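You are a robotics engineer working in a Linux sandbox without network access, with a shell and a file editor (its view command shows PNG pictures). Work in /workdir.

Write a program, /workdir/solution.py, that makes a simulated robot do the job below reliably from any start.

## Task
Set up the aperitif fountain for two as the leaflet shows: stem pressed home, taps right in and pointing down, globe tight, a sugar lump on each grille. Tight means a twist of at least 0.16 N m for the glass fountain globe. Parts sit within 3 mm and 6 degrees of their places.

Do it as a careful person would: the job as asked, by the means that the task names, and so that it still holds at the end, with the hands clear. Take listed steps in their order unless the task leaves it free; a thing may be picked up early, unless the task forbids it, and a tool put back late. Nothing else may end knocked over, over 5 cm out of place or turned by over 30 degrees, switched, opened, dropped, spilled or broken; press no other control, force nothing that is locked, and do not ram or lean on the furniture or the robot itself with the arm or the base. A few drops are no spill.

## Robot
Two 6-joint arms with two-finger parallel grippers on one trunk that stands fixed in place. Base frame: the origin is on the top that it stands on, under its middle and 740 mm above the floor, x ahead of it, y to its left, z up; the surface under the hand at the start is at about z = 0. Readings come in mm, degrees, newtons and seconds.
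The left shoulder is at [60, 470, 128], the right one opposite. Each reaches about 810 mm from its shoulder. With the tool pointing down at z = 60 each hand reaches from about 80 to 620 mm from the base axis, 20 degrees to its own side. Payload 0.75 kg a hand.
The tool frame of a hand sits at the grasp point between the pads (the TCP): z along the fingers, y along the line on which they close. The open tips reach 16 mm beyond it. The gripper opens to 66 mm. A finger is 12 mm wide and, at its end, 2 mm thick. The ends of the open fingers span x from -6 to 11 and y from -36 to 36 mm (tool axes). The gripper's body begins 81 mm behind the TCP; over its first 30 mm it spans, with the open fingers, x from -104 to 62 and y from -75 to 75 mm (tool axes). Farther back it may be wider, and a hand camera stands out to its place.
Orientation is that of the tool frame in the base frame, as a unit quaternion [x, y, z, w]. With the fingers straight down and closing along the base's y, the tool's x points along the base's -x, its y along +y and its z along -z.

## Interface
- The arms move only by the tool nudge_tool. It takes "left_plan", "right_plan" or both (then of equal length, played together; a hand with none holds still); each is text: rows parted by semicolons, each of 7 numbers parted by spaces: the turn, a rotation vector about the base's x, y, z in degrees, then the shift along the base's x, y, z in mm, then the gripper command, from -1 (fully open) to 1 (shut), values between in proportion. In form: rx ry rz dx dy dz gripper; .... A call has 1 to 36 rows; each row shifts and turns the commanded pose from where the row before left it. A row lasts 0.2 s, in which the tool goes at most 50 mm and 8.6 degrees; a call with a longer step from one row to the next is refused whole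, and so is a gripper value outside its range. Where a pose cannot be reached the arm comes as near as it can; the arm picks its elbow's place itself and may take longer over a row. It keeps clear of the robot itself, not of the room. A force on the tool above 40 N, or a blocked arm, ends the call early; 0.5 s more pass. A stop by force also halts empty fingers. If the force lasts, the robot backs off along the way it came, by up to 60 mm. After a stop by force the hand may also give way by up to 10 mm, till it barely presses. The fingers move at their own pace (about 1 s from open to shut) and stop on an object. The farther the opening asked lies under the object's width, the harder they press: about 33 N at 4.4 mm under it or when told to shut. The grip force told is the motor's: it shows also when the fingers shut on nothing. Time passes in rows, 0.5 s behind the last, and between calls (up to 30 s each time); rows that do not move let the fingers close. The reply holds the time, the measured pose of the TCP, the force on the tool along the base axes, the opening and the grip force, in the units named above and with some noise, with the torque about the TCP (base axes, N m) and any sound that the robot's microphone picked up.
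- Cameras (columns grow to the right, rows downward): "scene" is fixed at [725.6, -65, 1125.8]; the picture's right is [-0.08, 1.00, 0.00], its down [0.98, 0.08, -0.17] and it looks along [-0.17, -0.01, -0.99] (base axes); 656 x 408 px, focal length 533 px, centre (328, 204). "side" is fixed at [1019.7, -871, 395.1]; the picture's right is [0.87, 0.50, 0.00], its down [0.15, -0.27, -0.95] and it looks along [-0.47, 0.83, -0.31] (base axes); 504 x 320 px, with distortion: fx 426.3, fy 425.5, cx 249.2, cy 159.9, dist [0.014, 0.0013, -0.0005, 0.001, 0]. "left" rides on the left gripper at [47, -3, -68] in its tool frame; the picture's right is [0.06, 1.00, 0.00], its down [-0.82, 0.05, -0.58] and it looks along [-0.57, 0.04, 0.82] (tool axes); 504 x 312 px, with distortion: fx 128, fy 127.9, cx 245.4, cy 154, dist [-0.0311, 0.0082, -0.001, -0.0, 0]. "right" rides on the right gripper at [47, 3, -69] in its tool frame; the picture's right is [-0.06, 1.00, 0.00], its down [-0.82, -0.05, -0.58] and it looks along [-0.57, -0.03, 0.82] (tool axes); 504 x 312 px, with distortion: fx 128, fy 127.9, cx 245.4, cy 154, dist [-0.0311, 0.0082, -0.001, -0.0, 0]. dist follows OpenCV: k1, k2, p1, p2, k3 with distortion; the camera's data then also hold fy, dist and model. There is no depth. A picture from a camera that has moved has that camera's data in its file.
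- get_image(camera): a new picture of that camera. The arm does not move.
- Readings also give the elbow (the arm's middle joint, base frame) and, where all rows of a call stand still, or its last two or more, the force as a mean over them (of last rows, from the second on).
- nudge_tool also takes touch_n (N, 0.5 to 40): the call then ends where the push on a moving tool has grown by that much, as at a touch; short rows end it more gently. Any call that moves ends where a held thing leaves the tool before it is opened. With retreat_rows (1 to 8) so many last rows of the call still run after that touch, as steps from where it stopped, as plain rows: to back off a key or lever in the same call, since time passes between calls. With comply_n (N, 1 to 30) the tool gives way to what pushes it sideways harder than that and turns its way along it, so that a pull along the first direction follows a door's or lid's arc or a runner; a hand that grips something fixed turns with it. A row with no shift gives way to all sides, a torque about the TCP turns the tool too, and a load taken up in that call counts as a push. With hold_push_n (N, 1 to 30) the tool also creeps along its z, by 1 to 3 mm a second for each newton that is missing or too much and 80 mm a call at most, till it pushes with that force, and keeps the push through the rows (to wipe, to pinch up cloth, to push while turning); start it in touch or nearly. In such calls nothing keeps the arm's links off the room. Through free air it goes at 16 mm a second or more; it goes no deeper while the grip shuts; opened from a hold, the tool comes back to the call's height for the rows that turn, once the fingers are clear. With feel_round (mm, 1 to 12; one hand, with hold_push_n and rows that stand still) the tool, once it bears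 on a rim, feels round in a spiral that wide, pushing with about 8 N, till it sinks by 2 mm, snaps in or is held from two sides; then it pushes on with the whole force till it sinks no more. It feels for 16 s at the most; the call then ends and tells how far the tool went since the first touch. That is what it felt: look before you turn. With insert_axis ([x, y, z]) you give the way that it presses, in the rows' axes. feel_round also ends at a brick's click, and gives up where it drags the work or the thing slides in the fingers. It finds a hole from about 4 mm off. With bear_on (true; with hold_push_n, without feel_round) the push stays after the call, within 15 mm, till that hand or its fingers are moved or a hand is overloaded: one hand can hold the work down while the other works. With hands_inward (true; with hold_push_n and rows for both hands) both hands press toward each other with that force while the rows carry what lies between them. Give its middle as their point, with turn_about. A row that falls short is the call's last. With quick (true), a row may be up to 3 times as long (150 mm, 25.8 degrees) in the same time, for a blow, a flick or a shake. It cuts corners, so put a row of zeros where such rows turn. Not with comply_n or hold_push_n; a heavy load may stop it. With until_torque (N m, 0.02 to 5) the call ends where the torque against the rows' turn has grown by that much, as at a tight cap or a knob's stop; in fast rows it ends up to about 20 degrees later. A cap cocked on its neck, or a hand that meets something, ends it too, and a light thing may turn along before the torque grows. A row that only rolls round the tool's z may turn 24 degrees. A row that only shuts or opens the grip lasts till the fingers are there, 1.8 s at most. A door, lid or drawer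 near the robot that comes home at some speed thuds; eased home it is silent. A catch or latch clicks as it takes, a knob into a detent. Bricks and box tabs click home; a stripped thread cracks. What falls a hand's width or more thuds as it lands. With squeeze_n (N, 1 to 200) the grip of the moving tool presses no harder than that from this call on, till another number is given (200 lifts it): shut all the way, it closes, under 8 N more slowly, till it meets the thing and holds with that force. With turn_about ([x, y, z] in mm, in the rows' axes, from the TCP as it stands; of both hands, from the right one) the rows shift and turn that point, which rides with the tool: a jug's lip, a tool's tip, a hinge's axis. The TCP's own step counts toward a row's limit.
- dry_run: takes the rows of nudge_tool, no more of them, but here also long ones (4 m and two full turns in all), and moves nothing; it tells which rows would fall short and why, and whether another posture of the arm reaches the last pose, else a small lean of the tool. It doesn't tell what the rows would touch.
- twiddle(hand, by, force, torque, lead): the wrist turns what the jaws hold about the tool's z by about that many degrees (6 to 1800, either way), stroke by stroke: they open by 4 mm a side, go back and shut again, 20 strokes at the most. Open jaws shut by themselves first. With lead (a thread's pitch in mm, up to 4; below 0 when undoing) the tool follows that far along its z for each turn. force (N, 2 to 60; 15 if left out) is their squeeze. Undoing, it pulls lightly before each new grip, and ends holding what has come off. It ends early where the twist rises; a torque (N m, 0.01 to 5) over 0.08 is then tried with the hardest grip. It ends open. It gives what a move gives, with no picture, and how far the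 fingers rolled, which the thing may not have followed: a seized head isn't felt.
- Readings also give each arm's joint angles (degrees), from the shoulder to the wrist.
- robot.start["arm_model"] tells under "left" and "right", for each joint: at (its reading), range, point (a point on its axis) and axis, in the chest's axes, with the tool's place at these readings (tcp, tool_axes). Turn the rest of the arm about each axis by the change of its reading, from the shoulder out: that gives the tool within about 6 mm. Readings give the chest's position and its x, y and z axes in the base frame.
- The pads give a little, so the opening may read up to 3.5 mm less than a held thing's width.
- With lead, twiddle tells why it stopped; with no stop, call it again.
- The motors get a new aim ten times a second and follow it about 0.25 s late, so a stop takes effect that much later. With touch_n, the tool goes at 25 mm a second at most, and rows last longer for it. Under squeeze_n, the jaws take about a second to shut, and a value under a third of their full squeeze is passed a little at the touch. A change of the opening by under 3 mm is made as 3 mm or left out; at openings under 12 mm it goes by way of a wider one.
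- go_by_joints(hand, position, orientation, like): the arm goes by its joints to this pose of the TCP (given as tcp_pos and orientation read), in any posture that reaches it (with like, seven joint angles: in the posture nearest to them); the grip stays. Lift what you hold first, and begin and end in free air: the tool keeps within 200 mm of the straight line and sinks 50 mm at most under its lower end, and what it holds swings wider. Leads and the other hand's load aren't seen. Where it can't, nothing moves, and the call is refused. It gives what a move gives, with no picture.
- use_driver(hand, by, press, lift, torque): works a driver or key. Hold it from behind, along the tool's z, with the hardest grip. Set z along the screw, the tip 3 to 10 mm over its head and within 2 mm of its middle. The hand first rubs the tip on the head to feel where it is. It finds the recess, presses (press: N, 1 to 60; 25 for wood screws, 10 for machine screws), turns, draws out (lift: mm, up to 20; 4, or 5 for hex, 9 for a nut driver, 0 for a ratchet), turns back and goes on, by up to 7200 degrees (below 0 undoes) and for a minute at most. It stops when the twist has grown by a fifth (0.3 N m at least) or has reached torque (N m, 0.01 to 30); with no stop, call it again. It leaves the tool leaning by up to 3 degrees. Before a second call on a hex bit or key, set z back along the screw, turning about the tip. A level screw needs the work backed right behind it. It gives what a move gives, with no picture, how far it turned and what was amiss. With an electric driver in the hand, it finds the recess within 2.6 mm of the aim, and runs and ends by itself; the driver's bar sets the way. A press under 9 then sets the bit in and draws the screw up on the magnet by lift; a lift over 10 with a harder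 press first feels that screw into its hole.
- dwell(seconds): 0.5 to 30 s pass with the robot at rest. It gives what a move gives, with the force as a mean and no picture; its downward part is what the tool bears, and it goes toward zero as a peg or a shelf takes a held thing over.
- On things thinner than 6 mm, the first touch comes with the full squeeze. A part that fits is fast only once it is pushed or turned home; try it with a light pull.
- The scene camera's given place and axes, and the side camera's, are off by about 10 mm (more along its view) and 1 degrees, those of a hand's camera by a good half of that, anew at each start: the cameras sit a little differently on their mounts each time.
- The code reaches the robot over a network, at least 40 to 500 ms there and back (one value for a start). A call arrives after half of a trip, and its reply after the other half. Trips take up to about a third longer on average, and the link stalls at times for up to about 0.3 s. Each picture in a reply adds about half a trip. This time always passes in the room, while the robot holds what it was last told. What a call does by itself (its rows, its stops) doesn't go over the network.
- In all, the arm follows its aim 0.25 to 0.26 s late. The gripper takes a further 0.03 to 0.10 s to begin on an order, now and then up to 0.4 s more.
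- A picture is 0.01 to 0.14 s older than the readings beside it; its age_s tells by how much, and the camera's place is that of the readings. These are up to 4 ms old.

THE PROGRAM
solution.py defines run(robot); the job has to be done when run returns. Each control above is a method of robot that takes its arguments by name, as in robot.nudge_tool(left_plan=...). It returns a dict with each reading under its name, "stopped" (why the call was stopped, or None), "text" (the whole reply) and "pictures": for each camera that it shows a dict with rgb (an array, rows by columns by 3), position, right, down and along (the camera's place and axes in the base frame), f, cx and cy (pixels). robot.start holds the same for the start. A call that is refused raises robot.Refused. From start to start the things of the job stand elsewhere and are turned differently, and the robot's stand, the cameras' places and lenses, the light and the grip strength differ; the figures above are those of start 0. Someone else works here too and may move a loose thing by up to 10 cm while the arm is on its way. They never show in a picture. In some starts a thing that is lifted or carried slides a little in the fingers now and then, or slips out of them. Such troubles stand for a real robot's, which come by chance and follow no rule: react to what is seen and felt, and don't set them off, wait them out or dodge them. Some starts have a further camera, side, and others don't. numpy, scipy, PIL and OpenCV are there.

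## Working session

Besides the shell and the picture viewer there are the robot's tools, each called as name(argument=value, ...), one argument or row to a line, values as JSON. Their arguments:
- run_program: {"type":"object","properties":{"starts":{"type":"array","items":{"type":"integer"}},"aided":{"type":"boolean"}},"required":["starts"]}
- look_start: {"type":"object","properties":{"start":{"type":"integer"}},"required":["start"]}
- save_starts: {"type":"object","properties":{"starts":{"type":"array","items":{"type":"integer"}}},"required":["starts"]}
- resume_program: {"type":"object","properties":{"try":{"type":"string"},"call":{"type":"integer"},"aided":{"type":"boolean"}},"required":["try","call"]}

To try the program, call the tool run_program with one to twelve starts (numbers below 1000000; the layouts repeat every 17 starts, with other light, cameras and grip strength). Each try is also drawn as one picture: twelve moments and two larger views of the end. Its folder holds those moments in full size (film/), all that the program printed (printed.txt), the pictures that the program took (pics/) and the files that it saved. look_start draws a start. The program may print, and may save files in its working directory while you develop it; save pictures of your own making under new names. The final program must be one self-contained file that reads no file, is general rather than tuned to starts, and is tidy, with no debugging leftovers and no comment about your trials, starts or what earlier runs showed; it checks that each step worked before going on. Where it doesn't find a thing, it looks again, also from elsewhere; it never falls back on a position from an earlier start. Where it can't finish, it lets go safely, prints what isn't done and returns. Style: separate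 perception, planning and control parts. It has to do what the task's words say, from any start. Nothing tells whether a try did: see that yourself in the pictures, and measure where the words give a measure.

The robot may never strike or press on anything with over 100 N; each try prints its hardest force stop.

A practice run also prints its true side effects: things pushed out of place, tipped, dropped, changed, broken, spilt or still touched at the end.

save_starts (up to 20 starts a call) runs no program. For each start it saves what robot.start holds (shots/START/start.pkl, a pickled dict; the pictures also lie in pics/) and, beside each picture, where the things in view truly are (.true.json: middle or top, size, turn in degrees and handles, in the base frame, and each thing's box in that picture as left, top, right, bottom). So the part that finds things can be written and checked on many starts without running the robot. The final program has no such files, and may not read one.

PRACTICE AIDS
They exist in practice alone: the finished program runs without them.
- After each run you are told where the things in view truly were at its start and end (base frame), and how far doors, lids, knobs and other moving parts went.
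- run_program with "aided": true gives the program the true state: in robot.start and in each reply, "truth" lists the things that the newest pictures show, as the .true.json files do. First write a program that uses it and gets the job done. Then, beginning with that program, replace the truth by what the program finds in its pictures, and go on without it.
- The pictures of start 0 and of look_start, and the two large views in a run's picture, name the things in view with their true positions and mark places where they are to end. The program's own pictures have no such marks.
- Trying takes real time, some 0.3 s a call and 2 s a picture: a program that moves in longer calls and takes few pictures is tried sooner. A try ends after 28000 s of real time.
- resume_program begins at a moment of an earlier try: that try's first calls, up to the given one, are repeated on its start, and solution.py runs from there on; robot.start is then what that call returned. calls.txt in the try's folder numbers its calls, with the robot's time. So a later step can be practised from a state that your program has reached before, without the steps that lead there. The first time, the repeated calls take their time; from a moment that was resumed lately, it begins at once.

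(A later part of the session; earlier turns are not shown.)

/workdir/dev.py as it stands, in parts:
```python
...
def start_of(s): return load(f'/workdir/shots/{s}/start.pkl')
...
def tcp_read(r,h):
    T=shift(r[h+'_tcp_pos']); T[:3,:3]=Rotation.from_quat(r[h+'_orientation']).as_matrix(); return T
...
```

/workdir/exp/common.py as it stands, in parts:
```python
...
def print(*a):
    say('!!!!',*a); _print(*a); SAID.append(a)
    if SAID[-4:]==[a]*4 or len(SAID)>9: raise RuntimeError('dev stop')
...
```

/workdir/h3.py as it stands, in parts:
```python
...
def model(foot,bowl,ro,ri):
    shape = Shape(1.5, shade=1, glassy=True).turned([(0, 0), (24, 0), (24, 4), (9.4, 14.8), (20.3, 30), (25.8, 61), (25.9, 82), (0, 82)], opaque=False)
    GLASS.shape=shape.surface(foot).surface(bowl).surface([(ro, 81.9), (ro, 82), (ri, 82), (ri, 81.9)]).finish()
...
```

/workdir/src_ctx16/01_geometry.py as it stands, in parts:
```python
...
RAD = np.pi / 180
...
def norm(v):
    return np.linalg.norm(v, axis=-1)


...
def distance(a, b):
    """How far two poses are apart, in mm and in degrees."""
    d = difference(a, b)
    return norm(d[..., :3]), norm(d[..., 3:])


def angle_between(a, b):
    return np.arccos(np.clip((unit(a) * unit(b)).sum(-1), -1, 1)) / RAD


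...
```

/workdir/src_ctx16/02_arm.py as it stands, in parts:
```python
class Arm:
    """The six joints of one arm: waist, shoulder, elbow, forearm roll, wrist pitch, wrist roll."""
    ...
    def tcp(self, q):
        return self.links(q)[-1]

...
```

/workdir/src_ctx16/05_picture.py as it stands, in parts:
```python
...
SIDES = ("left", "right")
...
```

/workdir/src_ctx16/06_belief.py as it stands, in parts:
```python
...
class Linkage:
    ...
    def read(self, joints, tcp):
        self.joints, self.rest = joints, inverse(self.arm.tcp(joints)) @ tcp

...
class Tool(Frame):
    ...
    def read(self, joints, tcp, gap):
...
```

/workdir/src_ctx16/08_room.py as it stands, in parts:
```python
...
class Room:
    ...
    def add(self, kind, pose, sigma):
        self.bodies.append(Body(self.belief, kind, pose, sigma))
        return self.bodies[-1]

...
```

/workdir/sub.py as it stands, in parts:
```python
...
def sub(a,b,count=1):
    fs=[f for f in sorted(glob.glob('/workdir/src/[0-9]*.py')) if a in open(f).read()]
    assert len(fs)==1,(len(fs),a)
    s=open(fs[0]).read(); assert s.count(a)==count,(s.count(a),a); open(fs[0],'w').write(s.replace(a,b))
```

```bash
cd /workdir && cat src/10_grasp.py
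```

```text
PAD_X = 2.0         # the middle of the pads along the tool's x
HOVER = 19.0        # how far before the mouth of its seat a carried part first stops
BACK_OFF = 38.0     # how far behind a grip the open hand begins and ends


def opening_for(width, taking=True):
    return min(width + (12 if taking else 8), Tool.OPEN)


@dataclasses.dataclass
class Grips:
    """Ways to take a thing, one in each row of the arrays, in the thing's axes."""
    poses: np.ndarray   # of the TCP
    widths: np.ndarray
    middles: np.ndarray
    rolls: np.ndarray   # the axis of the round piece that is held, else zero
    costs: np.ndarray

    def __getitem__(self, rows):
        return Grips(*(column[rows] for column in vars(self).values()))


@functools.cache
def grips(kind):
    """All grips in which the gripper touches a thing only with its pads."""
    turns = (turn(Z, [0, 180])[:, None] @ turn(Y, np.arange(0, 360, 10))).reshape(-1, 4, 4)
    found = []
    for pinch, depth in itertools.product(kind.pinches, (3, 8, 13) if kind is KEY else (3, 7, 11)):
        poses = frame(pinch.middle, pinch.axis, Z if abs(pinch.axis[2]) < 0.7 else X) @ turn(X, 90) @ turns @ shift([-PAD_X, 0, -depth])
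        for gap, back, needed in ((pinch.width + 3.5, 0, 0), *((opening_for(pinch.width), back, 1.5) for back in (0, 10, 22))):
            balls = gripper_balls(gap)
            room = kind.shape.clearance(apply(poses @ shift(-back * Z), balls[:, :3])) - balls[:, 3]
            poses = poses[np.all(room > needed + (balls[:, 4] > 2) * 3, 1)]
        found.extend((pose, pinch.width, pinch.middle, pinch.roll, pinch.cost + (depth - 3) ** 2 / 130) for pose in poses)
    return Grips(*(np.array(column) for column in zip(*found)))


def stop_costs(space, tools, width, way, taking, least_slack, limit):
    """The cost of taking or leaving a thing at each of some tool poses; way is the thing's shift from or to there."""
    opening, costs = opening_for(width, taking), np.full(tools.shape[:-2], np.inf)
    balls = gripper_balls(opening)
    chosen = (tools[..., 2, :3] @ balls[:, :3].T + tools[..., 2, 3:] - balls[:, 3] - balls[:, 4]).min(-1) > least_slack
    joints = space.postures(np.stack([tools[chosen], tools[chosen] @ shift(-BACK_OFF * Z), shift(way) @ tools[chosen]]))
    strain, slack = np.max(space.strain(joints) * [[1], [0.7], [0.7]], 0), np.full(chosen.sum(), 7.0)
    there, behind, under_way = joints
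    for postures, gap in ((there, opening), ((2 * there + behind) / 3, opening), (behind, opening), (under_way, width)):
        hopeful = (strain < np.broadcast_to(limit, costs.shape)[chosen]) & (slack > least_slack)
        slack = np.where(hopeful, slack, -np.inf)
        slack[hopeful] = np.minimum(slack[hopeful], space.slack(postures[hopeful], gap, most=7))
    costs[chosen] = np.where(slack > least_slack, strain + np.square((7 - slack) / 6) + 0.6 * np.maximum(-slack, 0), np.inf)
    for failed, half_turn in itertools.product(space.failed_grips if taking else (), HALF_TURN):
        far, turned = distance(tools[chosen], failed @ half_turn)
        costs[chosen] += 2.5 * ((far < 15) & (turned < 25))
    return costs


def grip_costs(space, kind, choices, poses, way, taking, limit):
    """The costs of a stop for each grip, each pose of the thing, and each of its alike axes; a limit goes for each grip."""
    tools = poses[:, None] @ kind.alike @ choices.poses[:, None, None]
    costs, limit = np.full(tools.shape[:-2], np.inf), np.broadcast_to(limit, len(tools))
    for width in np.unique(choices.widths):
        rows = (choices.widths == width) & (limit > 0)
        costs[rows] = stop_costs(space, tools[rows], width, way, taking, -3.5 if taking else 0, limit[rows, None, None])
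    return costs


def blindness(kind, in_tool):
    """A cost for holding a thing so that the hand's camera does not look toward its tip."""
    return np.clip((angle_between(apply(in_tool, FITS[kind].tip) - EYE, GAZE) - 36) / 10, 0, 1.5)


@dataclasses.dataclass
class Transfer:
    """How one hand takes a thing to a goal. The thing's axes are first changed to alike ones."""
    cost: float
    side: str = None
    alike: np.ndarray = None
    grip: np.ndarray = None     # the TCP in the thing's axes
    middle: np.ndarray = None   # the point between the pads, in the tool's axes
    roll: np.ndarray = None     # the axis about which the thing can roll between the pads, in its own axes
    width: float = None
    opening: float = None       # of the fingers before they shut
    goal: np.ndarray = None
    lift: np.ndarray = None     # the thing's first shift
    detour: bool = False        # whether the goal is only a stop on the way to a seat


def plan_transfer(space, kind, pose, goal, way, lift, limit, loose):
    """The best way for one arm to take a thing, loose or in a seat, from its pose to a goal, which it nears from way."""
    choices = grips(kind)
    costs = choices.costs + blindness(kind, inverse(choices.poses))
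    taking = grip_costs(space, kind, choices, pose[None], lift, loose, limit - costs)[:, 0]
    costs = costs + taking.min(1)
    leaving = grip_costs(space, kind, choices, goal[None], way, False, np.where(costs < limit, min(limit, 99) - costs, 0))[:, 0]
    costs = costs + leaving.min(1)
    row = costs.argmin()
    if not costs[row] < limit:
        return Transfer(limit)
    grip, turned = choices[row], kind.alike[leaving[row].argmin()]
    return Transfer(costs[row], space.side, kind.alike[taking[row].argmin()] @ inverse(turned), turned @ grip.poses,
                    apply(inverse(grip.poses), grip.middles), apply(turned, grip.rolls), grip.widths,
                    opening_for(grip.widths, loose), goal, lift)


def plan_either(room, part, goal, way, lift=45 * Z, limit=np.inf, loose=True):
    """The best transfer of a part to a goal, by either hand."""
    best = Transfer(limit)
    for side in SIDES:
        plan = plan_transfer(Space(room, side, [part], alone=True), part.kind, part.pose(), goal, way, lift, best.cost, loose)
        best = plan if plan.side else best
    return best


def approach(seat):
    return seat.way() * (FITS[seat.kind].depth + HOVER)


def plan_leaving(room, side, part, goals, way):
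    """The best of some goals for a part as it lies in a hand: the cost, the goal, and the part's alike axes for it."""
    kind, space = part.kind, Space(room, side, alone=True)
    costs = stop_costs(space, goals[:, None] @ kind.alike @ inverse(part.local), space.tool.gap + 1, way, False, -1, 99)
    if len(goals) > 1:
        costs += angle_between((goals[:, None] @ kind.alike)[..., 2, :3], part.pose()[2, :3]) / 40
    goal, alike = np.unravel_index(costs.argmin(), costs.shape)
    return costs.min(), goals[goal], inverse(kind.alike[alike])


def free_spots(room, part):
    """Spots on the table or a board with room for a part, spread over what the arms reach."""
    grid = GRID[::3, ::3]
    grid = grid + Z * room.ground(grid)[..., None]
    free = (grid[..., 0] > 200) & (grid[..., 0] < room.front - 60)
    free &= cv2.morphologyEx(grid[..., 2], cv2.MORPH_GRADIENT, disc(1)) == 0
    for shape, pose in room.clutter + [(body.shape, body.pose()) for body in room.bodies if body is not part and body.known]:
        for height in (7, 35):
            free[free] = shape.clearance(apply(inverse(pose), grid[free] + height * Z)) > 6
    roomy = 3 * CELL * cv2.distanceTransform(free.astype(np.uint8), cv2.DIST_L2, 5) - part.shape.radius
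    merit = np.minimum(roomy, 40) + 3 * np.minimum(roomy, 8)
    spots = []
    for x, y, side in [(*wish, side) for wish in ((450, 330), (370, 130), (340, 30), (520, 200), (340, 250)) for side in (1, -1)]:
        spots.append(grid.reshape(-1, 3)[(merit - norm(grid - [x, side * y, 0]) / 5).argmax()])
        merit[norm(grid - spots[-1]) < 45] = -np.inf
    return np.array(spots)


def plan_laying_down(room, side, part):
    """A pose on a free spot for a held part, firmly lying if that can be, and the part's alike axes for it.

    Where the fingers reach below the part, the pose is a little over the spot.
    """
    spots = free_spots(room, part)
    for rise, ups in itertools.product((0, 6, 14), (part.kind.rests, part.kind.ups, [part.pose()[2, :3]])):
        goals = (shift(spots + rise * Z)[:, None] @ lying_poses(part.kind, 20, ups)).reshape(-1, 4, 4)
        cost, goal, alike = plan_leaving(room, side, part, goals, 25 * Z)
        if cost < 12:
            return goal, alike
    return None, None


def plan_detour(room, part, seat, limit):
    """A transfer that lays a part down elsewhere or otherwise, so that a hand can then take it to a seat.

    Where one such stop will not do, any stop that changes how the part lies serves as a beginning.
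    """
    kind, choices, spaces = part.kind, grips(part.kind), [Space(room, side, [part], alone=True) for side in SIDES]

    def ends(pose, way, taking):
        costs = np.array([choices.costs + grip_costs(space, kind, choices, pose[None], way, taking, 20).min((1, 2)) for space in spaces])
        return np.where(costs < max(8, costs.min() + 2), costs, np.inf)

    def leg(known_ends, rests, way, taking):
        best = np.full(len(rests), np.inf)
        for space, costs in zip(spaces, known_ends):
            rows = np.random.default_rng(0).permutation(np.flatnonzero(np.isfinite(costs)))[:500]
            more = grip_costs(space, kind, choices[rows], rests, way, taking, 8).min(2, initial=np.inf)
            best = np.minimum(best, (costs[rows, None] + more).min(0, initial=np.inf))
        return best

    first, last = ends(part.pose(), 45 * Z, True), ends(seat.pose(), approach(seat), False)
    spots, best = sorted(free_spots(room, part), key=lambda spot: norm(spot - part.middle())), (limit, None)
    for count, (ups, spot) in enumerate(itertools.product((kind.rests, [part.pose()[2, :3]]), spots)):
        rests = shift(spot) @ lying_poses(kind, 36, ups)
        costs = leg(first, rests, 25 * Z, False)
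        hopeful = costs < best[0]
        costs[hopeful] += np.minimum(leg(last, rests[hopeful], 45 * Z, True), 30 + 10 * (ups is not kind.rests))
        best = min(best, (costs.min(), rests[costs.argmin()]), key=lambda stop: stop[0])
        if best[1] is not None and best[0] < 3 + count / 2:
            break
    if best[1] is None:
        return Transfer(limit)
    return dataclasses.replace(plan_either(room, part, best[1], 25 * Z), cost=best[0], detour=True)


def plan_pairing(room, parts, seats):
    """Pairs parts with seats so that all can get there, if need be by a detour; gives the easiest pair and its transfer."""
    plans = {(part, seat): plan_either(room, part, seat.pose(), approach(seat)) for part in parts for seat in seats}
    hard = {pair for pair, plan in plans.items() if plan.cost > 6}

    def cost(pair):
        return 6 if pair in hard else min(plans[pair].cost + 2 * plans[pair].detour, 60)

    while True:
        pairs = min((list(zip(order, seats)) for order in itertools.permutations(parts, len(seats))), key=lambda pairs: sum(map(cost, pairs)))
        unsettled = [pair for pair in pairs if pair in hard]
        if not unsettled:
            return *min(pairs, key=cost), plans[min(pairs, key=cost)]
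        hard.remove(unsettled[0])
        detour = plan_detour(room, *unsettled[0], plans[unsettled[0]].cost - 2)
        plans[unsettled[0]] = detour if detour.side else plans[unsettled[0]]


def awkwardness(room, poses):
    """How hard it is for the arms to work at the two ends of the plinth, for each of some poses of it."""
    bearings = np.arange(-110, 111, 20)
    slants = turn(Z, bearings)[:, None] @ turn(Y, [200, 212, 226]) @ HALF_TURN[:, None, None]
    tools = (HALF_TURN @ shift([RING_X, 0, 135]))[:, None, None, None] @ slants
    past_the_stem = np.square(np.maximum(np.abs(bearings) - 90, 0) / 20)[:, None]
    ends = []
    for side in SIDES:
        space = Space(room, side, [body for body in room.bodies if body.kind is not LEAFLET], alone=True)
        joints = space.postures(poses[:, None, None, None, None] @ tools)
        strain = space.strain(joints) + past_the_stem
        chosen = strain <= np.minimum(np.partition(strain.min(2), 2, axis=2)[:, :, None, 2:3], 6)
        strain[chosen] += np.square(np.maximum(7 - space.slack(joints[chosen], 30, most=7), 0) / 4)
        ends.append(np.minimum(np.where(chosen, strain, np.inf).min((2, 3)), 6).mean(2))
    left, right = ends
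    return np.minimum((left + right[:, ::-1]).min(1), np.minimum(left, right).sum(1) + 3.5)


def plan_plinth(room, plinth):
    """A transfer that slides the plinth, as little as will do, to where the arms work well on it; None if it may stay."""
    steps = np.array(list(itertools.product(range(-120, 21, 20), range(-80, 81, 20), [0], [0], [0], range(-90, 91, 15))), float)
    outline = np.column_stack([rounded(250, 120, (45, 29)), np.full(28, 4)])
    rim = np.vstack([along(a, b, 8) for a, b in zip(outline, np.roll(outline, 1, 0))])
    obstacles = Space(room, "left", [plinth], alone=True).obstacles

    def clearance(step):
        points = apply(nudged(plinth.pose(), step), np.vstack([rim, rim + 14 * Z]))
        return min(shape.clearance(apply(inverse(pose), points)).min() for shape, pose in obstacles)

    wanted = min(clearance(np.zeros(6)) - 1, 10)
    steps = np.array([step for step in steps if all(clearance(share * step) > wanted for share in np.linspace(1, 0, 7)[:-1])])
    goals = nudged(plinth.pose(), steps)
    costs = awkwardness(room, goals) + 0.6 * steps.any(1) + norm(steps) / 120
    least, best = costs[~steps.any(1)][0], None
    for i in np.argsort(costs)[:200]:
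        if costs[i] < least:
            plan = plan_either(room, plinth, goals[i], 0 * Z, 0 * Z, min(2 * (least - costs[i]), 7))
            least, best = (costs[i] + plan.cost / 2, plan) if plan.side else (least, best)
    return best


def plan_stroke(space, pose, choices, way, costs=0):
    """The longest turn, clockwise about the z of a pose, that one of some grips on the globe allows; it comes from way.

    Gives that grip as it is at the beginning, and the angle.
    """
    step, count = 6, 60
    turned = turn(Z, -step * np.arange(count)) @ choices[:, None]
    joints = space.postures(pose @ turned)
    good = space.strain(joints) < 1.3
    good[good] = space.slack(joints[good], Tool.OPEN) > 5
    onward = good & np.roll(good, -1, 1) & (np.abs(np.roll(joints, -1, 1) - joints).max(2) < 3 * step)
    runs = np.cumprod([np.roll(onward, -i, 1) for i in range(20)], 0)
    strains = np.minimum(space.strain(joints), 9)
    merit = sum(run * (1 - 0.4 * np.roll(strains, -i, 1)) for i, run in enumerate(runs))
    merit -= 8 * np.reshape(costs, (-1, 1)) + stop_costs(space, pose @ turned, grips(GLOBE).widths[0], way, True, 0, 9)
    row, first = np.unravel_index(merit.argmax(), merit.shape)
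    return turned[row, first], step * runs[:, row, first].sum() * np.isfinite(merit.max())
```

```bash
cd /workdir && cat src/01_geometry.py | sed -n 1,137p; cat q8.py; cat sub.py
```

```text
"""Sets up the aperitif fountain in the order of its leaflet.

Stem, glasses, grilles, sugar lumps, taps, keys and globe are put on the plinth one after the
other. The file has four parts:

  models      the arms, the grippers and the parts, as geometry
  perception  finds the parts and keeps track of them and of the hands' true places
  planning    chooses grips, postures and paths that reach and that touch nothing
  control     moves the soft arms exactly, and does and checks the steps of the job

Lengths are in mm, angles in degrees unless a name says otherwise, poses are 4 x 4 matrices.
"""
import contextlib
import copy
import dataclasses
import functools
import itertools

import cv2
import numpy as np
from scipy.spatial import ConvexHull
from scipy.spatial.distance import cdist
from scipy.spatial.transform import Rotation

# ======================================================================================
# Models
# ======================================================================================

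X, Y, Z = np.eye(3)
RAD = np.pi / 180


def unit(v):
    v = np.asarray(v, float)
    return v / np.maximum(np.linalg.norm(v, axis=-1, keepdims=True), 1e-12)


def norm(v):
    return np.linalg.norm(v, axis=-1)


def shift(v):
    """The pose, or poses, that shift by v."""
    v = np.asarray(v, float)
    pose = np.tile(np.eye(4), v.shape[:-1] + (1, 1))
    pose[..., :3, 3] = v
    return pose


def turn(axis, angle=1.0):
    """The pose, or poses, that turn about the origin by the rotation vector axis * angle."""
    vector = np.asarray(axis, float) * np.asarray(angle, float)[..., None]
    pose = shift(np.zeros_like(vector))
    matrices = Rotation.from_rotvec(vector.reshape(-1, 3), degrees=True).as_matrix()
    pose[..., :3, :3] = matrices.reshape(vector.shape + (3,))
    return pose


def turn_about(point, axis, angle=1.0):
    return shift(point) @ turn(axis, angle) @ shift(-np.asarray(point))


def frame(origin, z, x):
    """The pose at origin with that z axis, and its x axis as near to x as can be."""
    z = unit(z)
    y = unit(np.cross(z, x))
    pose = shift(np.broadcast_to(origin, y.shape))
    pose[..., :3, 0], pose[..., :3, 1], pose[..., :3, 2] = np.cross(y, z), y, z
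    return pose


def flattened(pose):
    """A pose laid flat on the plane z = 0."""
    return frame(place(pose) * [1, 1, 0], Z, pose[:3, 0])


def inverse(pose):
    return np.linalg.inv(pose)


def place(pose):
    return pose[..., :3, 3]


def apply(pose, points):
    """Points moved by a pose; with many poses, all points by each of them."""
    points = np.asarray(points, float)
    if points.ndim == 1:
        return pose[..., :3, :3] @ points + place(pose)
    return points @ np.swapaxes(pose[..., :3, :3], -1, -2) + place(pose)[..., None, :]


def rotation_vector(pose):
    matrices = pose[..., :3, :3]
    vectors = Rotation.from_matrix(matrices.reshape(-1, 3, 3)).as_rotvec(degrees=True)
    return vectors.reshape(matrices.shape[:-1])


def difference(a, b):
    """The shift and the turn, in outer axes, that lead from pose b to pose a."""
    return np.concatenate([place(a) - place(b), rotation_vector(a @ inverse(b))], -1)


def nudged(pose, step):
    """The pose shifted by step[:3] and turned about its own origin by step[3:], in outer axes."""
    step = np.asarray(step, float)
    moved = turn(step[..., 3:]) @ pose
    moved[..., :3, 3] = place(pose) + step[..., :3]
    return moved


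def distance(a, b):
    """How far two poses are apart, in mm and in degrees."""
    d = difference(a, b)
    return norm(d[..., :3]), norm(d[..., 3:])


def angle_between(a, b):
    return np.arccos(np.clip((unit(a) * unit(b)).sum(-1), -1, 1)) / RAD


def heading(v):
    return np.arctan2(v[..., 1], v[..., 0]) / RAD


def twists(pose):
    """The motions of space (as speed at the origin and spin) of the six steps of nudged."""
    return np.block([[np.eye(3), np.cross(place(pose), np.eye(3)).T * RAD],
                     [np.zeros((3, 3)), np.eye(3) * RAD]])


def carried(pose):
    """The matrix that takes motions of space from the axes of a pose to the outer axes."""
    r = pose[:3, :3]
    return np.block([[r, np.cross(place(pose), r.T).T], [np.zeros((3, 3)), r]])


exec(open('/workdir/dev.py').read()); load_common()
for run in sorted(glob.glob('runs/03[6-8]_start*')):
    n,w=unpk(sorted(glob.glob(run+'/ck/*'))[-1],None)
    print(run[5:],*[(s[0],round(float(t.parent.arm.bend),2),round(float(t.parent.arm.upper),1),round(float(t.parent.arm.fore),1),round(float(t.parent.arm.tool),1),'rest %.1f'%norm(place(t.parent.rest))) for s,t in w.room.tools.items()])
for s in range(34):
    st=start_of(s); print(s,st['left_joint angles'][1],st['right_joint angles'][1],end=' | ')
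import glob
def sub(a,b,count=1):
    fs=[f for f in sorted(glob.glob('/workdir/src/[0-9]*.py')) if a in open(f).read()]
    assert len(fs)==1,(len(fs),a)
    s=open(fs[0]).read(); assert s.count(a)==count,(s.count(a),a); open(fs[0],'w').write(s.replace(a,b))
```

save_starts(
  starts=[200,201,202,203,204,205,206,207,208,209,210,211,212,213,214,215,216,217,218,219],
)

```text
shots/200: start.pkl, pics/000_scene.true.json, pics/000_right.true.json, pics/000_left.true.json, pics/000_side.true.json
shots/201: start.pkl, pics/000_scene.true.json, pics/000_right.true.json, pics/000_left.true.json, pics/000_side.true.json
shots/202: start.pkl, pics/000_scene.true.json, pics/000_right.true.json, pics/000_left.true.json, pics/000_side.true.json
shots/203: start.pkl, pics/000_scene.true.json, pics/000_right.true.json, pics/000_left.true.json, pics/000_side.true.json
shots/204: start.pkl, pics/000_scene.true.json, pics/000_right.true.json, pics/000_left.true.json, pics/000_side.true.json
shots/205: start.pkl, pics/000_scene.true.json, pics/000_right.true.json, pics/000_left.true.json, pics/000_side.true.json
shots/206: start.pkl, pics/000_scene.true.json, pics/000_right.true.json, pics/000_left.true.json, pics/000_side.true.json
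shots/207: start.pkl, pics/000_scene.true.json, pics/000_right.true.json, pics/000_left.true.json, pics/000_side.true.json
shots/208: start.pkl, pics/000_scene.true.json, pics/000_right.true.json, pics/000_left.true.json, pics/000_side.true.json
shots/209: start.pkl, pics/000_scene.true.json, pics/000_right.true.json, pics/000_left.true.json, pics/000_side.true.json
shots/210: start.pkl, pics/000_scene.true.json, pics/000_right.true.json, pics/000_left.true.json, pics/000_side.true.json
shots/211: start.pkl, pics/000_scene.true.json, pics/000_right.true.json, pics/000_left.true.json, pics/000_side.true.json
shots/212: start.pkl, pics/000_scene.true.json, pics/000_right.true.json, pics/000_left.true.json, pics/000_side.true.json
shots/213: start.pkl, pics/000_scene.true.json, pics/000_right.true.json, pics/000_left.true.json, pics/000_side.true.json
shots/214: start.pkl, pics/000_scene.true.json, pics/000_right.true.json, pics/000_left.true.json, pics/000_side.true.json
shots/215: start.pkl, pics/000_scene.true.json, pics/000_right.true.json, pics/000_left.true.json, pics/000_side.true.json
shots/216: start.pkl, pics/000_scene.true.json, pics/000_right.true.json, pics/000_left.true.json, pics/000_side.true.json
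shots/217: start.pkl, pics/000_scene.true.json, pics/000_right.true.json, pics/000_left.true.json, pics/000_side.true.json
shots/218: start.pkl, pics/000_scene.true.json, pics/000_right.true.json, pics/000_left.true.json, pics/000_side.true.json
shots/219: start.pkl, pics/000_scene.true.json, pics/000_right.true.json, pics/000_left.true.json, pics/000_side.true.json
```

```bash
cd /workdir && cat > e1.py <<'E'
from sub import sub
sub('''        self.bend = angle_between(points[2] - points[1], Z) - model["at"][used[1]]
''','''        self.bend = np.arctan2(np.cross(Z, upper) @ model["axis"][used[1]], upper[2]) / RAD - model["at"][used[1]]
''')
sub('''        self.upper, self.fore = norm(points[2] - points[1]), norm(points[4] - points[2])
''','''        self.upper, self.fore = norm(upper), norm(points[4] - points[2])
''')
sub('''        tcp = np.add(model["tcp"], start["chest position"])
        self.hand = hand
''','''        tcp, upper = np.add(model["tcp"], start["chest position"]), points[2] - points[1]
        self.hand = hand
''')
E
python3 e1.py; cat dev.py; cat src/08_room.py | sed -n 1,110p
```

```text
import glob,pickle,sys,time,json,os
for _f in sorted(glob.glob('/workdir/src/[0-9][0-9]_*.py')): exec(compile(open(_f).read(),_f,'exec'))
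np.set_printoptions(precision=2,suppress=True,linewidth=200)
def load(p): return pickle.load(open(p,'rb'))
def start_of(s): return load(f'/workdir/shots/{s}/start.pkl')
def sheet(tiles,cols,fn='/workdir/v/a.jpg'):
    tiles=list(tiles)
    while len(tiles)%cols: tiles.append(tiles[0]*0)
    cv2.imwrite(fn,np.vstack([np.hstack(tiles[i:i+cols]) for i in range(0,len(tiles),cols)]),[1,88])
def zoom(P,uv,half,size,marks=(),gamma=0.85,label=''):
    size=np.broadcast_to(size,2); k=size[0]/(2*half); M=np.array([[k,0,size[0]/2-uv[0]*k],[0,k,size[1]/2-uv[1]*k]])
    im=cv2.warpAffine(P.rgb[...,::-1],M,tuple(int(s) for s in size),flags=cv2.INTER_CUBIC)
    im=np.ascontiguousarray((255*(np.clip(im,0,255)/255.)**gamma).astype(np.uint8))
    for pts,col in marks:
        for p in np.asarray(pts).reshape(-1,2)@M[:,:2].T+M[:,2]:
            if np.all(np.abs(p)<5000): cv2.circle(im,(int(p[0]*16),int(p[1]*16)),18,col,-1,cv2.LINE_AA,4)
    cv2.putText(im,str(label),(4,16),0,0.5,(0,0,255),1)
    return im
def tcp_read(r,h):
    T=shift(r[h+'_tcp_pos']); T[:3,:3]=Rotation.from_quat(r[h+'_orientation']).as_matrix(); return T
def load_common():
    g=globals(); src=open('/workdir/exp/common.py').read().replace("open('trace.txt','a').write(s+'\\n')","pass"); src=src[:src.index('_print=print')]
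    exec(compile(src,'common','exec'),g)
def snaps(run): return sorted(glob.glob(f'/workdir/runs/{run}/st/*.z'))
def snap(run,n): return unsnap(max(f for f in snaps(run) if int(f.split('/')[-1][:4])<=n))


ROUGHLY_FLAT = [30, 30, 0.1, 0.05, 0.05, 2]     # how unsure the first pose of a thing is that lies flat on the table


class Room:
    """What is known of the hands, the cameras and the things on the table."""

    def __init__(self, start):
        self.belief = Belief()
        self.tools = {side: Tool(self.belief, Arm(start, side)) for side in SIDES}
        self.cameras = {"scene": Frame(self.belief, camera_pose(start["pictures"]["scene"]), [10, 10, 16, 1, 1, 1])}
        for side, tool in self.tools.items():
            mount = inverse(read_tcp(start, side)) @ camera_pose(start["pictures"][side])
            self.cameras[side] = Frame(self.belief, mount, [6, 6, 6, 0.5, 0.5, 0.5], tool)
        self.jaws = Body(self.belief, Kind("finger", FINGERS[1], "dark"), np.eye(4), np.zeros(6))
        self.bodies, self.clutter, self.front = [], [], None
        self.suspect = []       # balls round spots where something may lie that has not been made out
        self.failed_grips = []  # poses of a TCP in which the fingers did not get hold
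        self.read(start)

    def read(self, reply):
        for side, tool in self.tools.items():
            joints, tcp = np.delete(reply[side + "_joint angles"], 2), read_tcp(reply, side)
            finer = tool.parent.arm.nearest(tcp, joints)
            if np.abs(finer - joints).max() < 0.25:
                joints = (joints + finer) / 2
            tool.read(joints, tcp, reply[side + "_finger_gap"])

    def add(self, kind, pose, sigma):
        self.bodies.append(Body(self.belief, kind, pose, sigma))
        return self.bodies[-1]

    def arm_as_balls(self, side, at_tool):
        linkage = self.tools[side].parent
        centres, radii, _ = arm_balls(linkage.arm, linkage.joints + linkage.offsets, at_tool)
        return Balls(apply(linkage.stand, centres), radii), np.eye(4)

    def blockers(self, camera, but=None):
        """All that may hide something from a camera."""
        found = [(body.shape, body.pose()) for body in self.bodies if body is not but and body.known and not body.shape.glassy]
        for side, tool in self.tools.items():
            found += tool.fingers() + ([] if side == camera else [self.arm_as_balls(side, GRIPPER_BALLS)])
        return found

    def exposure(self, picture, body):
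        """The share of a body's edges in a picture that nothing hides."""
        seen, whole = (Edges(picture, body.shape, body.pose(), blockers).count for blockers in (self.blockers(picture.camera, body), []))
        return seen / max(whole, 1)

    def calibrate_mount(self, picture):
        """Finds where a hand's camera sits, from the dark fingers in its picture."""
        tool, camera = self.tools[picture.camera], self.cameras[picture.camera]
        dark = 1 / (1 + np.exp((picture.rgb.max(2) - 85) / 10))
        for size, spreads in ((4, (8, 8, 5, 5, 3, 3, 2, 2)), (1.6, (3, 3, 2, 2))):
            picture.pose = camera.pose()
            seen = [(Edges(picture, shape, pose, spacing=5), pose) for shape, pose in tool.fingers()]
            points = np.vstack([apply(pose, edges.local[edges.contours]) for edges, pose in seen])
            normals = np.vstack([edges.normals[edges.contours] for edges, _ in seen])

            def score(samples, spread):
                pixels = picture.project(points - size * samples[:, None])
                inner, outer = (sample(blurred(dark, spread), pixels + normals * spread * s) for s in (-1.2, 1.2))
                return (inner - outer).mean(1)

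            camera.reset(tool, shift(size * cross_entropy(score, 3, spreads)) @ picture.pose, [1.5] * 3 + [0.45] * 3)
        matches = []
        for shape, pose in tool.fingers() * 2:
            self.jaws.shape = shape
            self.jaws.reset(tool, pose, [0.15] * 3 + [0.1] * 3)
            matches.append(sight(self.jaws, camera, picture, []) or 0)
        return min(matches[2:]) > self.jaws.kind.least_match

    def see(self, picture, bodies=None):
        """Learns from a picture, beginning with the largest things in it."""
        camera = self.cameras[picture.camera]
        picture.pose = camera.pose()

        def looming(body):
            return picture.focal[0] * body.shape.radius / norm(body.middle() - place(picture.pose))

        for body in sorted(bodies or self.bodies, key=lambda b: (b.kind not in FLAT, -looming(b))):
            body.match = None
            if body.known and body.kind is not LEAFLET and looming(body) > (9 if body.inspected else 13):
                body.match = sight(body, camera, picture, self.blockers(picture.camera, body))
            picture.matches[body] = body.match or 0

    def lay(self, body, pose, sigma):
        """Notes that a thing lies on the table, where it is known as well as the nearest board is."""
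        body.reset(self.landmark(place(pose)), pose, sigma, shift(apply(pose, body.shape.middle)))
        body.known = True

    def landmark(self, point):
        """The nearest board, or else the fixed camera."""
        return min(self.of_kind(*BOARDS), key=lambda board: norm(board.middle() - point), default=self.cameras["scene"])

    def under(self, point):
        """The spot on the ground under a point."""
        return point * [1, 1, 0] + Z * self.ground(point)

    def has_room(self, kind, pose):
        """Whether a thing can be at a pose without reaching into another that has been made out."""
        points = apply(pose, kind.balls[:, :3])
        return all(body.shape.clearance(apply(inverse(body.pose()), points)).min() > -6
                   for body in self.bodies if body.known and (body.inspected or body.kind is LEAFLET))

    def held_by(self, side):
        return next((body for body in self.bodies if body.parent is self.tools[side]), None)

    def of_kind(self, *kinds):
```

save_starts(
  starts=[220,221,222,223,224,225,226,227,228,229,230,231,232,233,234,235,236,237,238,239],
)

```text
shots/220: start.pkl, pics/000_scene.true.json, pics/000_right.true.json, pics/000_left.true.json, pics/000_side.true.json
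shots/221: start.pkl, pics/000_scene.true.json, pics/000_right.true.json, pics/000_left.true.json, pics/000_side.true.json
shots/222: start.pkl, pics/000_scene.true.json, pics/000_right.true.json, pics/000_left.true.json, pics/000_side.true.json
shots/223: start.pkl, pics/000_scene.true.json, pics/000_right.true.json, pics/000_left.true.json, pics/000_side.true.json
shots/224: start.pkl, pics/000_scene.true.json, pics/000_right.true.json, pics/000_left.true.json, pics/000_side.true.json
shots/225: start.pkl, pics/000_scene.true.json, pics/000_right.true.json, pics/000_left.true.json, pics/000_side.true.json
shots/226: start.pkl, pics/000_scene.true.json, pics/000_right.true.json, pics/000_left.true.json, pics/000_side.true.json
shots/227: start.pkl, pics/000_scene.true.json, pics/000_right.true.json, pics/000_left.true.json, pics/000_side.true.json
shots/228: start.pkl, pics/000_scene.true.json, pics/000_right.true.json, pics/000_left.true.json, pics/000_side.true.json
shots/229: start.pkl, pics/000_scene.true.json, pics/000_right.true.json, pics/000_left.true.json, pics/000_side.true.json
shots/230: start.pkl, pics/000_scene.true.json, pics/000_right.true.json, pics/000_left.true.json, pics/000_side.true.json
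shots/231: start.pkl, pics/000_scene.true.json, pics/000_right.true.json, pics/000_left.true.json, pics/000_side.true.json
shots/232: start.pkl, pics/000_scene.true.json, pics/000_right.true.json, pics/000_left.true.json, pics/000_side.true.json
shots/233: start.pkl, pics/000_scene.true.json, pics/000_right.true.json, pics/000_left.true.json, pics/000_side.true.json
shots/234: start.pkl, pics/000_scene.true.json, pics/000_right.true.json, pics/000_left.true.json, pics/000_side.true.json
shots/235: start.pkl, pics/000_scene.true.json, pics/000_right.true.json, pics/000_left.true.json, pics/000_side.true.json
shots/236: start.pkl, pics/000_scene.true.json, pics/000_right.true.json, pics/000_left.true.json, pics/000_side.true.json
shots/237: start.pkl, pics/000_scene.true.json, pics/000_right.true.json, pics/000_left.true.json, pics/000_side.true.json
shots/238: start.pkl, pics/000_scene.true.json, pics/000_right.true.json, pics/000_left.true.json, pics/000_side.true.json
shots/239: start.pkl, pics/000_scene.true.json, pics/000_right.true.json, pics/000_left.true.json, pics/000_side.true.json
```

```bash
cd /workdir && export OMP_NUM_THREADS=1 && cat > q10.py <<'E'
exec(open('/workdir/dev.py').read())
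ids=sorted(int(d.split('/')[-1]) for d in glob.glob('shots/*') if d.split('/')[-1].isdigit())
worst=0
rows=[]
for s in ids:
    st=start_of(s)
    for h in SIDES:
        a=Arm(st,h); q=np.delete(st[h+'_joint angles'],2)
        far,tur=distance(a.tcp(q),tcp_read(st,h))
        rows.append((s,h=='left',a.bend,far,tur,*q,*st[h+'_tcp_pos'],st[h+'_finger_gap'],a.upper,a.fore,a.tool,*a.shoulder))
r=np.array(rows,float)
np.set_printoptions(linewidth=250)
print('s left bend far turn q*6 tcp*3 gap upper fore tool shoulder*3')
print(r.min(0)); print(r.max(0))
for s in ids:
    st=start_of(s)
    if set(st['pictures'])-{'scene','left','right','side'} or not {'scene','left','right'}<=set(st['pictures']): print(s,list(st['pictures']))
print(set((k,v['rgb'].shape) for s in ids for k,v in start_of(s)['pictures'].items()))
E
python3 q10.py
```

```text
s left bend far turn q*6 tcp*3 gap upper fore tool shoulder*3
[   0.      0.     11.21    0.1     0.01  -48.8    -1.     34.9    -0.2    87.9   -48.9   269.6  -744.4   203.2    65.9   305.8   299.89  199.65   59.7  -470.3   127.8 ]
[239.     1.    11.24   1.06   0.24  61.2   34.8   91.9    0.3  111.1   61.   405.5  741.2  316.4   66.1  305.94 300.1  199.83  60.3  470.2  128.2 ]
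{('left', (312, 504, 3)), ('scene', (408, 656, 3)), ('right', (312, 504, 3)), ('side', (320, 504, 3))}
```

```bash
cd /workdir && sed -n 118,211p src/04_parts2.py; cat q9.py; cat tr.sh
```

```text
    inside: float       # how near to home it has to get to be surely past the seat's mouth
    play: float         # how far off the middle it can sit there
    probe: float        # the push with which it seeks the mouth, in N
    force: float        # the most push with which it goes home, in N
    squeeze: float      # in N
    weight: float       # in N
    thread: float = 0   # the last part of the way, which it has to be screwed
    beyond: float = 5   # how far past home the hand may press, which covers the part's sliding in the fingers
    snaps: bool = False

    @property
    def deep(self):
        return self.depth > 10

    @property
    def loose(self):
        return self.play > 1


FITS = {STEM: Fit(Z, 2 * Z, 16, 12.5, 0.3, 4.5, 30, 200, 1.5, beyond=14, snaps=True),
        GLASS: Fit(Z, 0 * Z, 5, 2.5, 0.8, 3, 1.5, 18, 0.8),
        GRILLE: Fit(Z, 0 * Z, 7, 3.5, 1.5, 1.5, 1.5, 15, 0.3),
        LUMP: Fit(Z, -5.8 * Z, 3, 3.5, 1.5, 1.5, 0, 8, 0),
        TAP: Fit(X, -17.3 * X, 17.3, 13.5, 0.5, 3, 6, 200, 0.4, beyond=1.6),
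        KEY: Fit(Z, 0 * Z, 15.5, 12, 0.4, 3, 8, 200, 0.1, beyond=2.5),
        GLOBE: Fit(Z, 0 * Z, 11, 8, 0.3, 1.5, 1.5, 200, 2, thread=6),
        PLINTH: Fit(Z, 0 * Z, 0, 0, 0, 0, 0, 200, 6)}
TIGHT = 0.2     # the twist that makes the globe tight with some to spare, in N m


@dataclasses.dataclass(eq=False)
class Seat:
    """A place for a kind of part on the thing that takes it."""
    kind: Kind
    host: object
    local: np.ndarray
    unscrewed: float = 0    # how much of the way is still to be screwed
    part: object = None     # the part that is in it
    snapped: bool = False   # whether that has been heard to snap in
    done: bool = False      # whether it has been seen to sit right
    mendings: int = 0       # how often it had to be put right

    def pose(self):
        return self.host.pose() @ self.local

    def way(self):
        """The direction out of it."""
        return self.pose()[:3, :3] @ FITS[self.kind].way

    def turns(self, sweep, step):
        """Turns about it, clockwise and in steps, up to some angle."""
        return turn_about(place(self.pose()), self.way(), -np.arange(0, sweep + 1.0, step))

    def offset(self, part):
        """Where the tip of a part is from its place, in the seat's axes."""
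        tip = FITS[self.kind].tip
        return apply(inverse(self.pose()) @ part.pose(), tip) - tip

    def height(self, part):
        """How far a part still has to go in."""
        return self.offset(part) @ FITS[self.kind].way

    def aside(self, part):
        return self.offset(part) - self.height(part) * FITS[self.kind].way

    def holds(self, part):
        """Whether a part sits within the limits of the task, leaving aside what has to be screwed.

        Till it has been put right twice, it has to be well within them, and to have snapped in if it is made to.
        """
        strict = self.mendings < 3
        if strict and FITS[self.kind].snaps and not self.snapped:
            return False
        share = 1 if not strict else 0.9 if self.done else 0.76
        off = distance(part.pose(), self.pose())[1] if self.kind.alike is not ROUND else angle_between(part.pose()[:3, 2], self.way())
        return norm(self.aside(part)) < 3 * share and self.height(part) - self.unscrewed < 2 * share and off < 6 * share ** 1.3

    def rests_on(self, other):
        """Whether its part stands on that of another seat."""
        return self.host is other.host and norm((place(self.local) - place(other.local))[:2]) < 1 and self.local[2, 3] > other.local[2, 3]

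    def holding(self, part, height, aside=0):
        """The TCP that holds a part, as it lies in the fingers, at some height before its place."""
        return self.pose() @ shift(FITS[self.kind].way * height + aside) @ inverse(part.local)


# The leaflet's steps in their order: the part, the kind of thing that takes it, and its places on each of those.
STEPS = ((STEM, PLINTH, [shift(20.3 * Z)]),
         (GLASS, PLINTH, shift([[RING_X, 0, SLAB], [-RING_X, 0, SLAB]])),
         (GRILLE, PLINTH, shift([[RING_X, 0, 94.5], [-RING_X, 0, 94.5]])),
         (LUMP, PLINTH, shift([[RING_X, 0, 110], [-RING_X, 0, 110]])),
         (TAP, STEM, HALF_TURN @ shift([HEAD_END, 0, TAP_HEIGHT])),
         (KEY, TAP, [shift([BARREL_X, 0, -3.2])]),
         (GLOBE, STEM, [shift(HEAD_TOP * Z)]))
exec(open('/workdir/dev.py').read())
import re
for run in sorted(glob.glob('runs/03[6-8]_start*')):
    L={n:(name,k,r) for n,name,k,r in pickle.load(open(run+'/log.pkl','rb'))}
    tr=open(run+'/trace.txt').read().split('\n')
    for i,l in enumerate(tr):
        if l.startswith('lifted') and 'globe' in l:
            n=int(l.split()[1]); side='left' if tr[i-1].split()[2]=='left' else 'right'
            m=re.findall(r'\] (-?[\d.]+) (\d+) est',l)[0]
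            j=next(j for j in range(i+1,i+8) if tr[j].startswith('    travel') and tr[j].split()[2]==side[0]); e=int(tr[j].split()[1])
            T=tcp_read(L[n-1][2],side); ups=[T[2,:3]]
            for c in range(n,e+1):
                if side+'_plan' in L[c][1]:
                    for row in L[c][1][side+'_plan'].split(';'):
                        row=np.array(row.split(),float); T=nudged(T,np.concatenate([row[3:6],row[:3]])); ups.append(T[2,:3])
            ups=np.array(ups); ang=np.degrees(np.arctan2(ups[:,0],-ups[:,2]))
            ref=[x for x in tr[j:j+3] if 'REFIT' in x]
            print(run[5:].replace('_start','.'),n,'tilt0',m[1],'grip',L[n-1][2][side+'_gripper_force'],'pitch',ang[::max(1,len(ang)//8)].round(),round(ang[-1]),re.sub(' +',' ',ref[0])[7:] if ref else '')
#!/bin/bash
# ./tr.sh RUN START [width] : short trace
grep -v "^    glide\|^  look\|^    travel\|^    settle\|^    jaws\|^== check\|^survey" /workdir/runs/$1_start$2/trace.txt | sed "/^Traceback/,\$d" | grep -v "stops so far\|^  File\|^    [~^a-z]*[~^]" | sed 's/  */ /g; s/\.0\([],]\)/\1/g; s/\.00 / /g' | cut -c1-${3:-170}
```

```bash
cd /workdir && grep -n "" runs/038_start122/trace.txt | awk -F: '$1>0' | grep -E "^[0-9]+:\s*\[?(3[0-5][0-9])" | cut -c1-230 | head -70; head -5 runs/038_start122/trace.txt | cut -c1-200
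```

```text
  look 6 left board:0.50 board:0.60 plinth:0.55 (2.3s)
  look 7 right board:0.53 board:0.54 plinth:0.35 (1.6s)
survey plinth True [447.0, 36.0, 19.0] -12.00 0 est [456.25  35.73  19.09] -12.44 0.01
survey leaflet True n o   t r u t h
survey grille True [639.0, -171.0, 16.0] 79.00 0 est [ 646.1  -171.33   15.98] 0.04 0.01
```

```bash
cd /workdir && grep -n -E " (3[0-5][0-9]) " runs/038_start122/trace.txt | sed 's/  */ /g' | cut -c1-210 | tail -52; ls runs/038_start122/ck
```

```text
382: glide 300 l miss [-0.6 -1.6 -3.8 -0.3 0.5 -0.4] push 0.00 F [-0.4 0.1 -3.5] T [-0.01 -0.11 0.02] gap 17.70 sur [ 0.08 -1.68 -0.12 -0.37 -0.11 0.49]
383: look 301 left board:0.67 plinth:0.58 tap:0.26 lump:0.88 key:0.50 (0.9s)
384:lifted 301 lump [-0. 0.1 -1.3 -0. 2.5 0.6] 0.88 [588.0, 453.0, 53.0] 140.00 21 est [599.31 452.88 52.69] 138.40 18.90
385: travel 302 l q [52. 39. 48. -2. 99. 16.] miss [ 0.9 -0.4 -2.7 0.6 -0.4 -0.1]
386: look 303 left board:0.45 board:0.70 plinth:0.71 grille:0.37 grille:0.32 stem:0.47 globe:0.52 glass:0.50 lump:0.71 (1.3s)
387: glide 304 l miss [ 1.2 -1.3 -5.2 0.4 0.1 0.2] push 0.00 F [ 4.9 -6.4 0.8] T [0.08 0.12 0.03] gap 17.70 sur [ 0.11 -1.01 0.56 0.06 -0.23 -0.08]
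388: travel 305 r q [ 38. 18. 102. 88. 46. -113.] miss 
389: look 306 left board:0.73 plinth:0.72 grille:0.43 grille:0.44 stem:0.48 globe:0.25 glass:0.49 lump:0.67 (1.1s)
390: look 307 right board:0.74 plinth:0.72 grille:0.76 grille:0.64 stem:0.54 glass:0.16 glass:0.59 (2.1s)
391: measured 307 [373.0, 62.0, 120.0] -38.00 2 est [382.42 62.2 120.07] -38.77 1.57
392: settle 307 l 1.1 [ 0.5 -1. 1.8 1.1 1.2 0.6]
393: look 308 left board:0.73 plinth:0.73 grille:0.46 grille:0.43 stem:0.52 globe:0.16 glass:0.49 lump:0.70 (1.9s)
394: look 309 right board:0.71 plinth:0.71 grille:0.75 grille:0.62 stem:0.57 glass:0.23 glass:0.59 (1.2s)
395: measured 309 [373.0, 62.0, 120.0] -38.00 2 est [382.5 62.3 120.03] -38.22 1.65
396: settle 314 l 0.5 [ 0.4 0.2 -0.3 0.3 0.1 0.2]
397: glide 315 l miss [ 0.3 0.4 0.3 0.2 0.1 -0.1] push 0.00 F [ 4.7 -6.7 0.9] T [0.08 0.1 0. ] gap 17.70 sur [-0.03 -1.18 0.58 0.25 -0.35 -0.1 ]
398: glide 316 l miss [ 0.4 0.2 -0.4 -0. -0.2 -0.1] push 0.00 F [ 5.3 -6.4 0.7] T [0.11 0.11 0. ] gap 17.70 sur [ 0.06 -1.15 0.48 0.22 -0.09 0.34]
399: pressed 316 left -0.32 push 0.00 
400: look 318 left board:0.77 plinth:0.69 grille:0.31 grille:0.39 stem:0.56 globe:0.36 glass:0.61 glass:0.00 lump:0.68 (1.1s)
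401: look 319 right board:0.71 plinth:0.69 grille:0.77 grille:0.61 stem:0.56 glass:0.38 glass:0.61 (1.8s)
402: measured 319 [374.0, 63.0, 112.0] -39.00 3 est [383.02 63.59 112.76] -38.99 5.57
403: settle 324 l 0.3 [-0.1 0. 0.1 -0.6 -0.5 -0.1]
404: look 325 left board:0.50 board:0.75 plinth:0.69 grille:0.49 grille:0.41 stem:0.51 glass:0.58 lump:0.56 (2.0s)
405: look 326 right board:0.70 plinth:0.67 grille:0.79 grille:0.63 stem:0.57 glass:0.36 glass:0.63 (2.0s)
406: REFIT 326 lump [ -2.7 0.3 -3.3 0.7 -10.9 -1.7]
407: measured 326 [373.0, 62.0, 111.0] -40.00 2 est [384.51 61.24 113.41] -38.17 11.97
408: settle 331 l 1.4 [ 0.4 -1. 1.9 -0.6 -0.3 -0.1]
409: look 332 left board:0.56 board:0.69 plinth:0.68 grille:0.41 grille:0.26 stem:0.47 glass:0.56 lump:0.50 (1.6s)
410: look 333 right board:0.69 plinth:0.70 grille:0.79 grille:0.57 stem:0.57 glass:0.27 glass:0.59 (1.6s)
411: measured 333 [369.0, 65.0, 112.0] -41.00 7 est [380.15 63.9 113. ] -39.18 1.82
412: settle 338 l 1.7 [ 0.3 1.6 2.9 -0.4 -0.7 0.1]
413: look 339 left board:0.51 plinth:0.30 grille:0.28 grille:0.15 stem:0.23 globe:0.24 glass:0.27 lump:0.49 (1.2s)
414: look 340 right board:0.72 plinth:0.65 grille:0.77 grille:0.54 stem:0.57 glass:0.26 glass:0.57 (1.6s)
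415: REFIT 340 lump [ -3.7 -0.4 5. 1.2 -10.3 2.4]
416: measured 340 [377.0, 58.0, 119.0] -41.00 1 est [385.17 61.62 115.65] -42.10 12.62
417: settle 349 l 30.9 [-22.4 22.6 0.6 -3.3 -1.5 0.3]
418:centred 349 [-30.75 2.79 1.68 -1.56 -3.28 0.27]
420:== checkpoint 350 recover
421: travel 352 r q [ 0. -20. 100. -0. 90. 0.] miss 
422: travel 353 l q [21. 37. 72. 21. 75. 99.] miss [ 2.2 2.8 5.5 0.3 -1.2 0.4]
423: look 354 left board:0.71 plinth:0.50 tap:0.22 lump:0.67 (1.3s)
424: glide 355 l miss [-1. 3.4 -5.8 0.9 0.3 0.1] push 0.00 F [-2.8 2. 14.1] T [ 0.08 0.09 -0.03] gap 17.30 sur [ 0.15 0.33 0.18 0.38 -0.3 -0.08]
425: glide 356 l miss [ 0.9 2.2 2.5 0.5 -0.3 -0.1] push 0.00 F [-2.3 4.8 19.3] T [0.11 0.01 0.04] gap 17.30 sur [ 0.23 1.81 0.79 0.84 -0.58 -0.31]
426: glide 357 l miss [ 0.9 2.2 2.5 0.2 -0.4 0.1] push 1.50 F [-2.1 3.9 22.3] T [ 0.05 -0.04 0. ] gap 17.30 sur [ 0.28 1.89 0.5 0.58 -0.29 -0.31]
427: pressed 357 left 7.12 push 1.50 
428: jaws 359 (26.3,) gap 25.70 grip 0.20
0007_next.pkl
0029_next.pkl
0044_recover.pkl
0048_next.pkl
0073_next.pkl
0113_next.pkl
0164_next.pkl
0197_next.pkl
0241_next.pkl
0281_next.pkl
0350_recover.pkl
0363_next.pkl
0430_next.pkl
0464_next.pkl
0498_next.pkl
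0554_next.pkl
0602_next.pkl
0661_next.pkl
0685_next.pkl
0744_next.pkl
0766_next.pkl
0809_next.pkl
1044_next.pkl
1067_next.pkl
```

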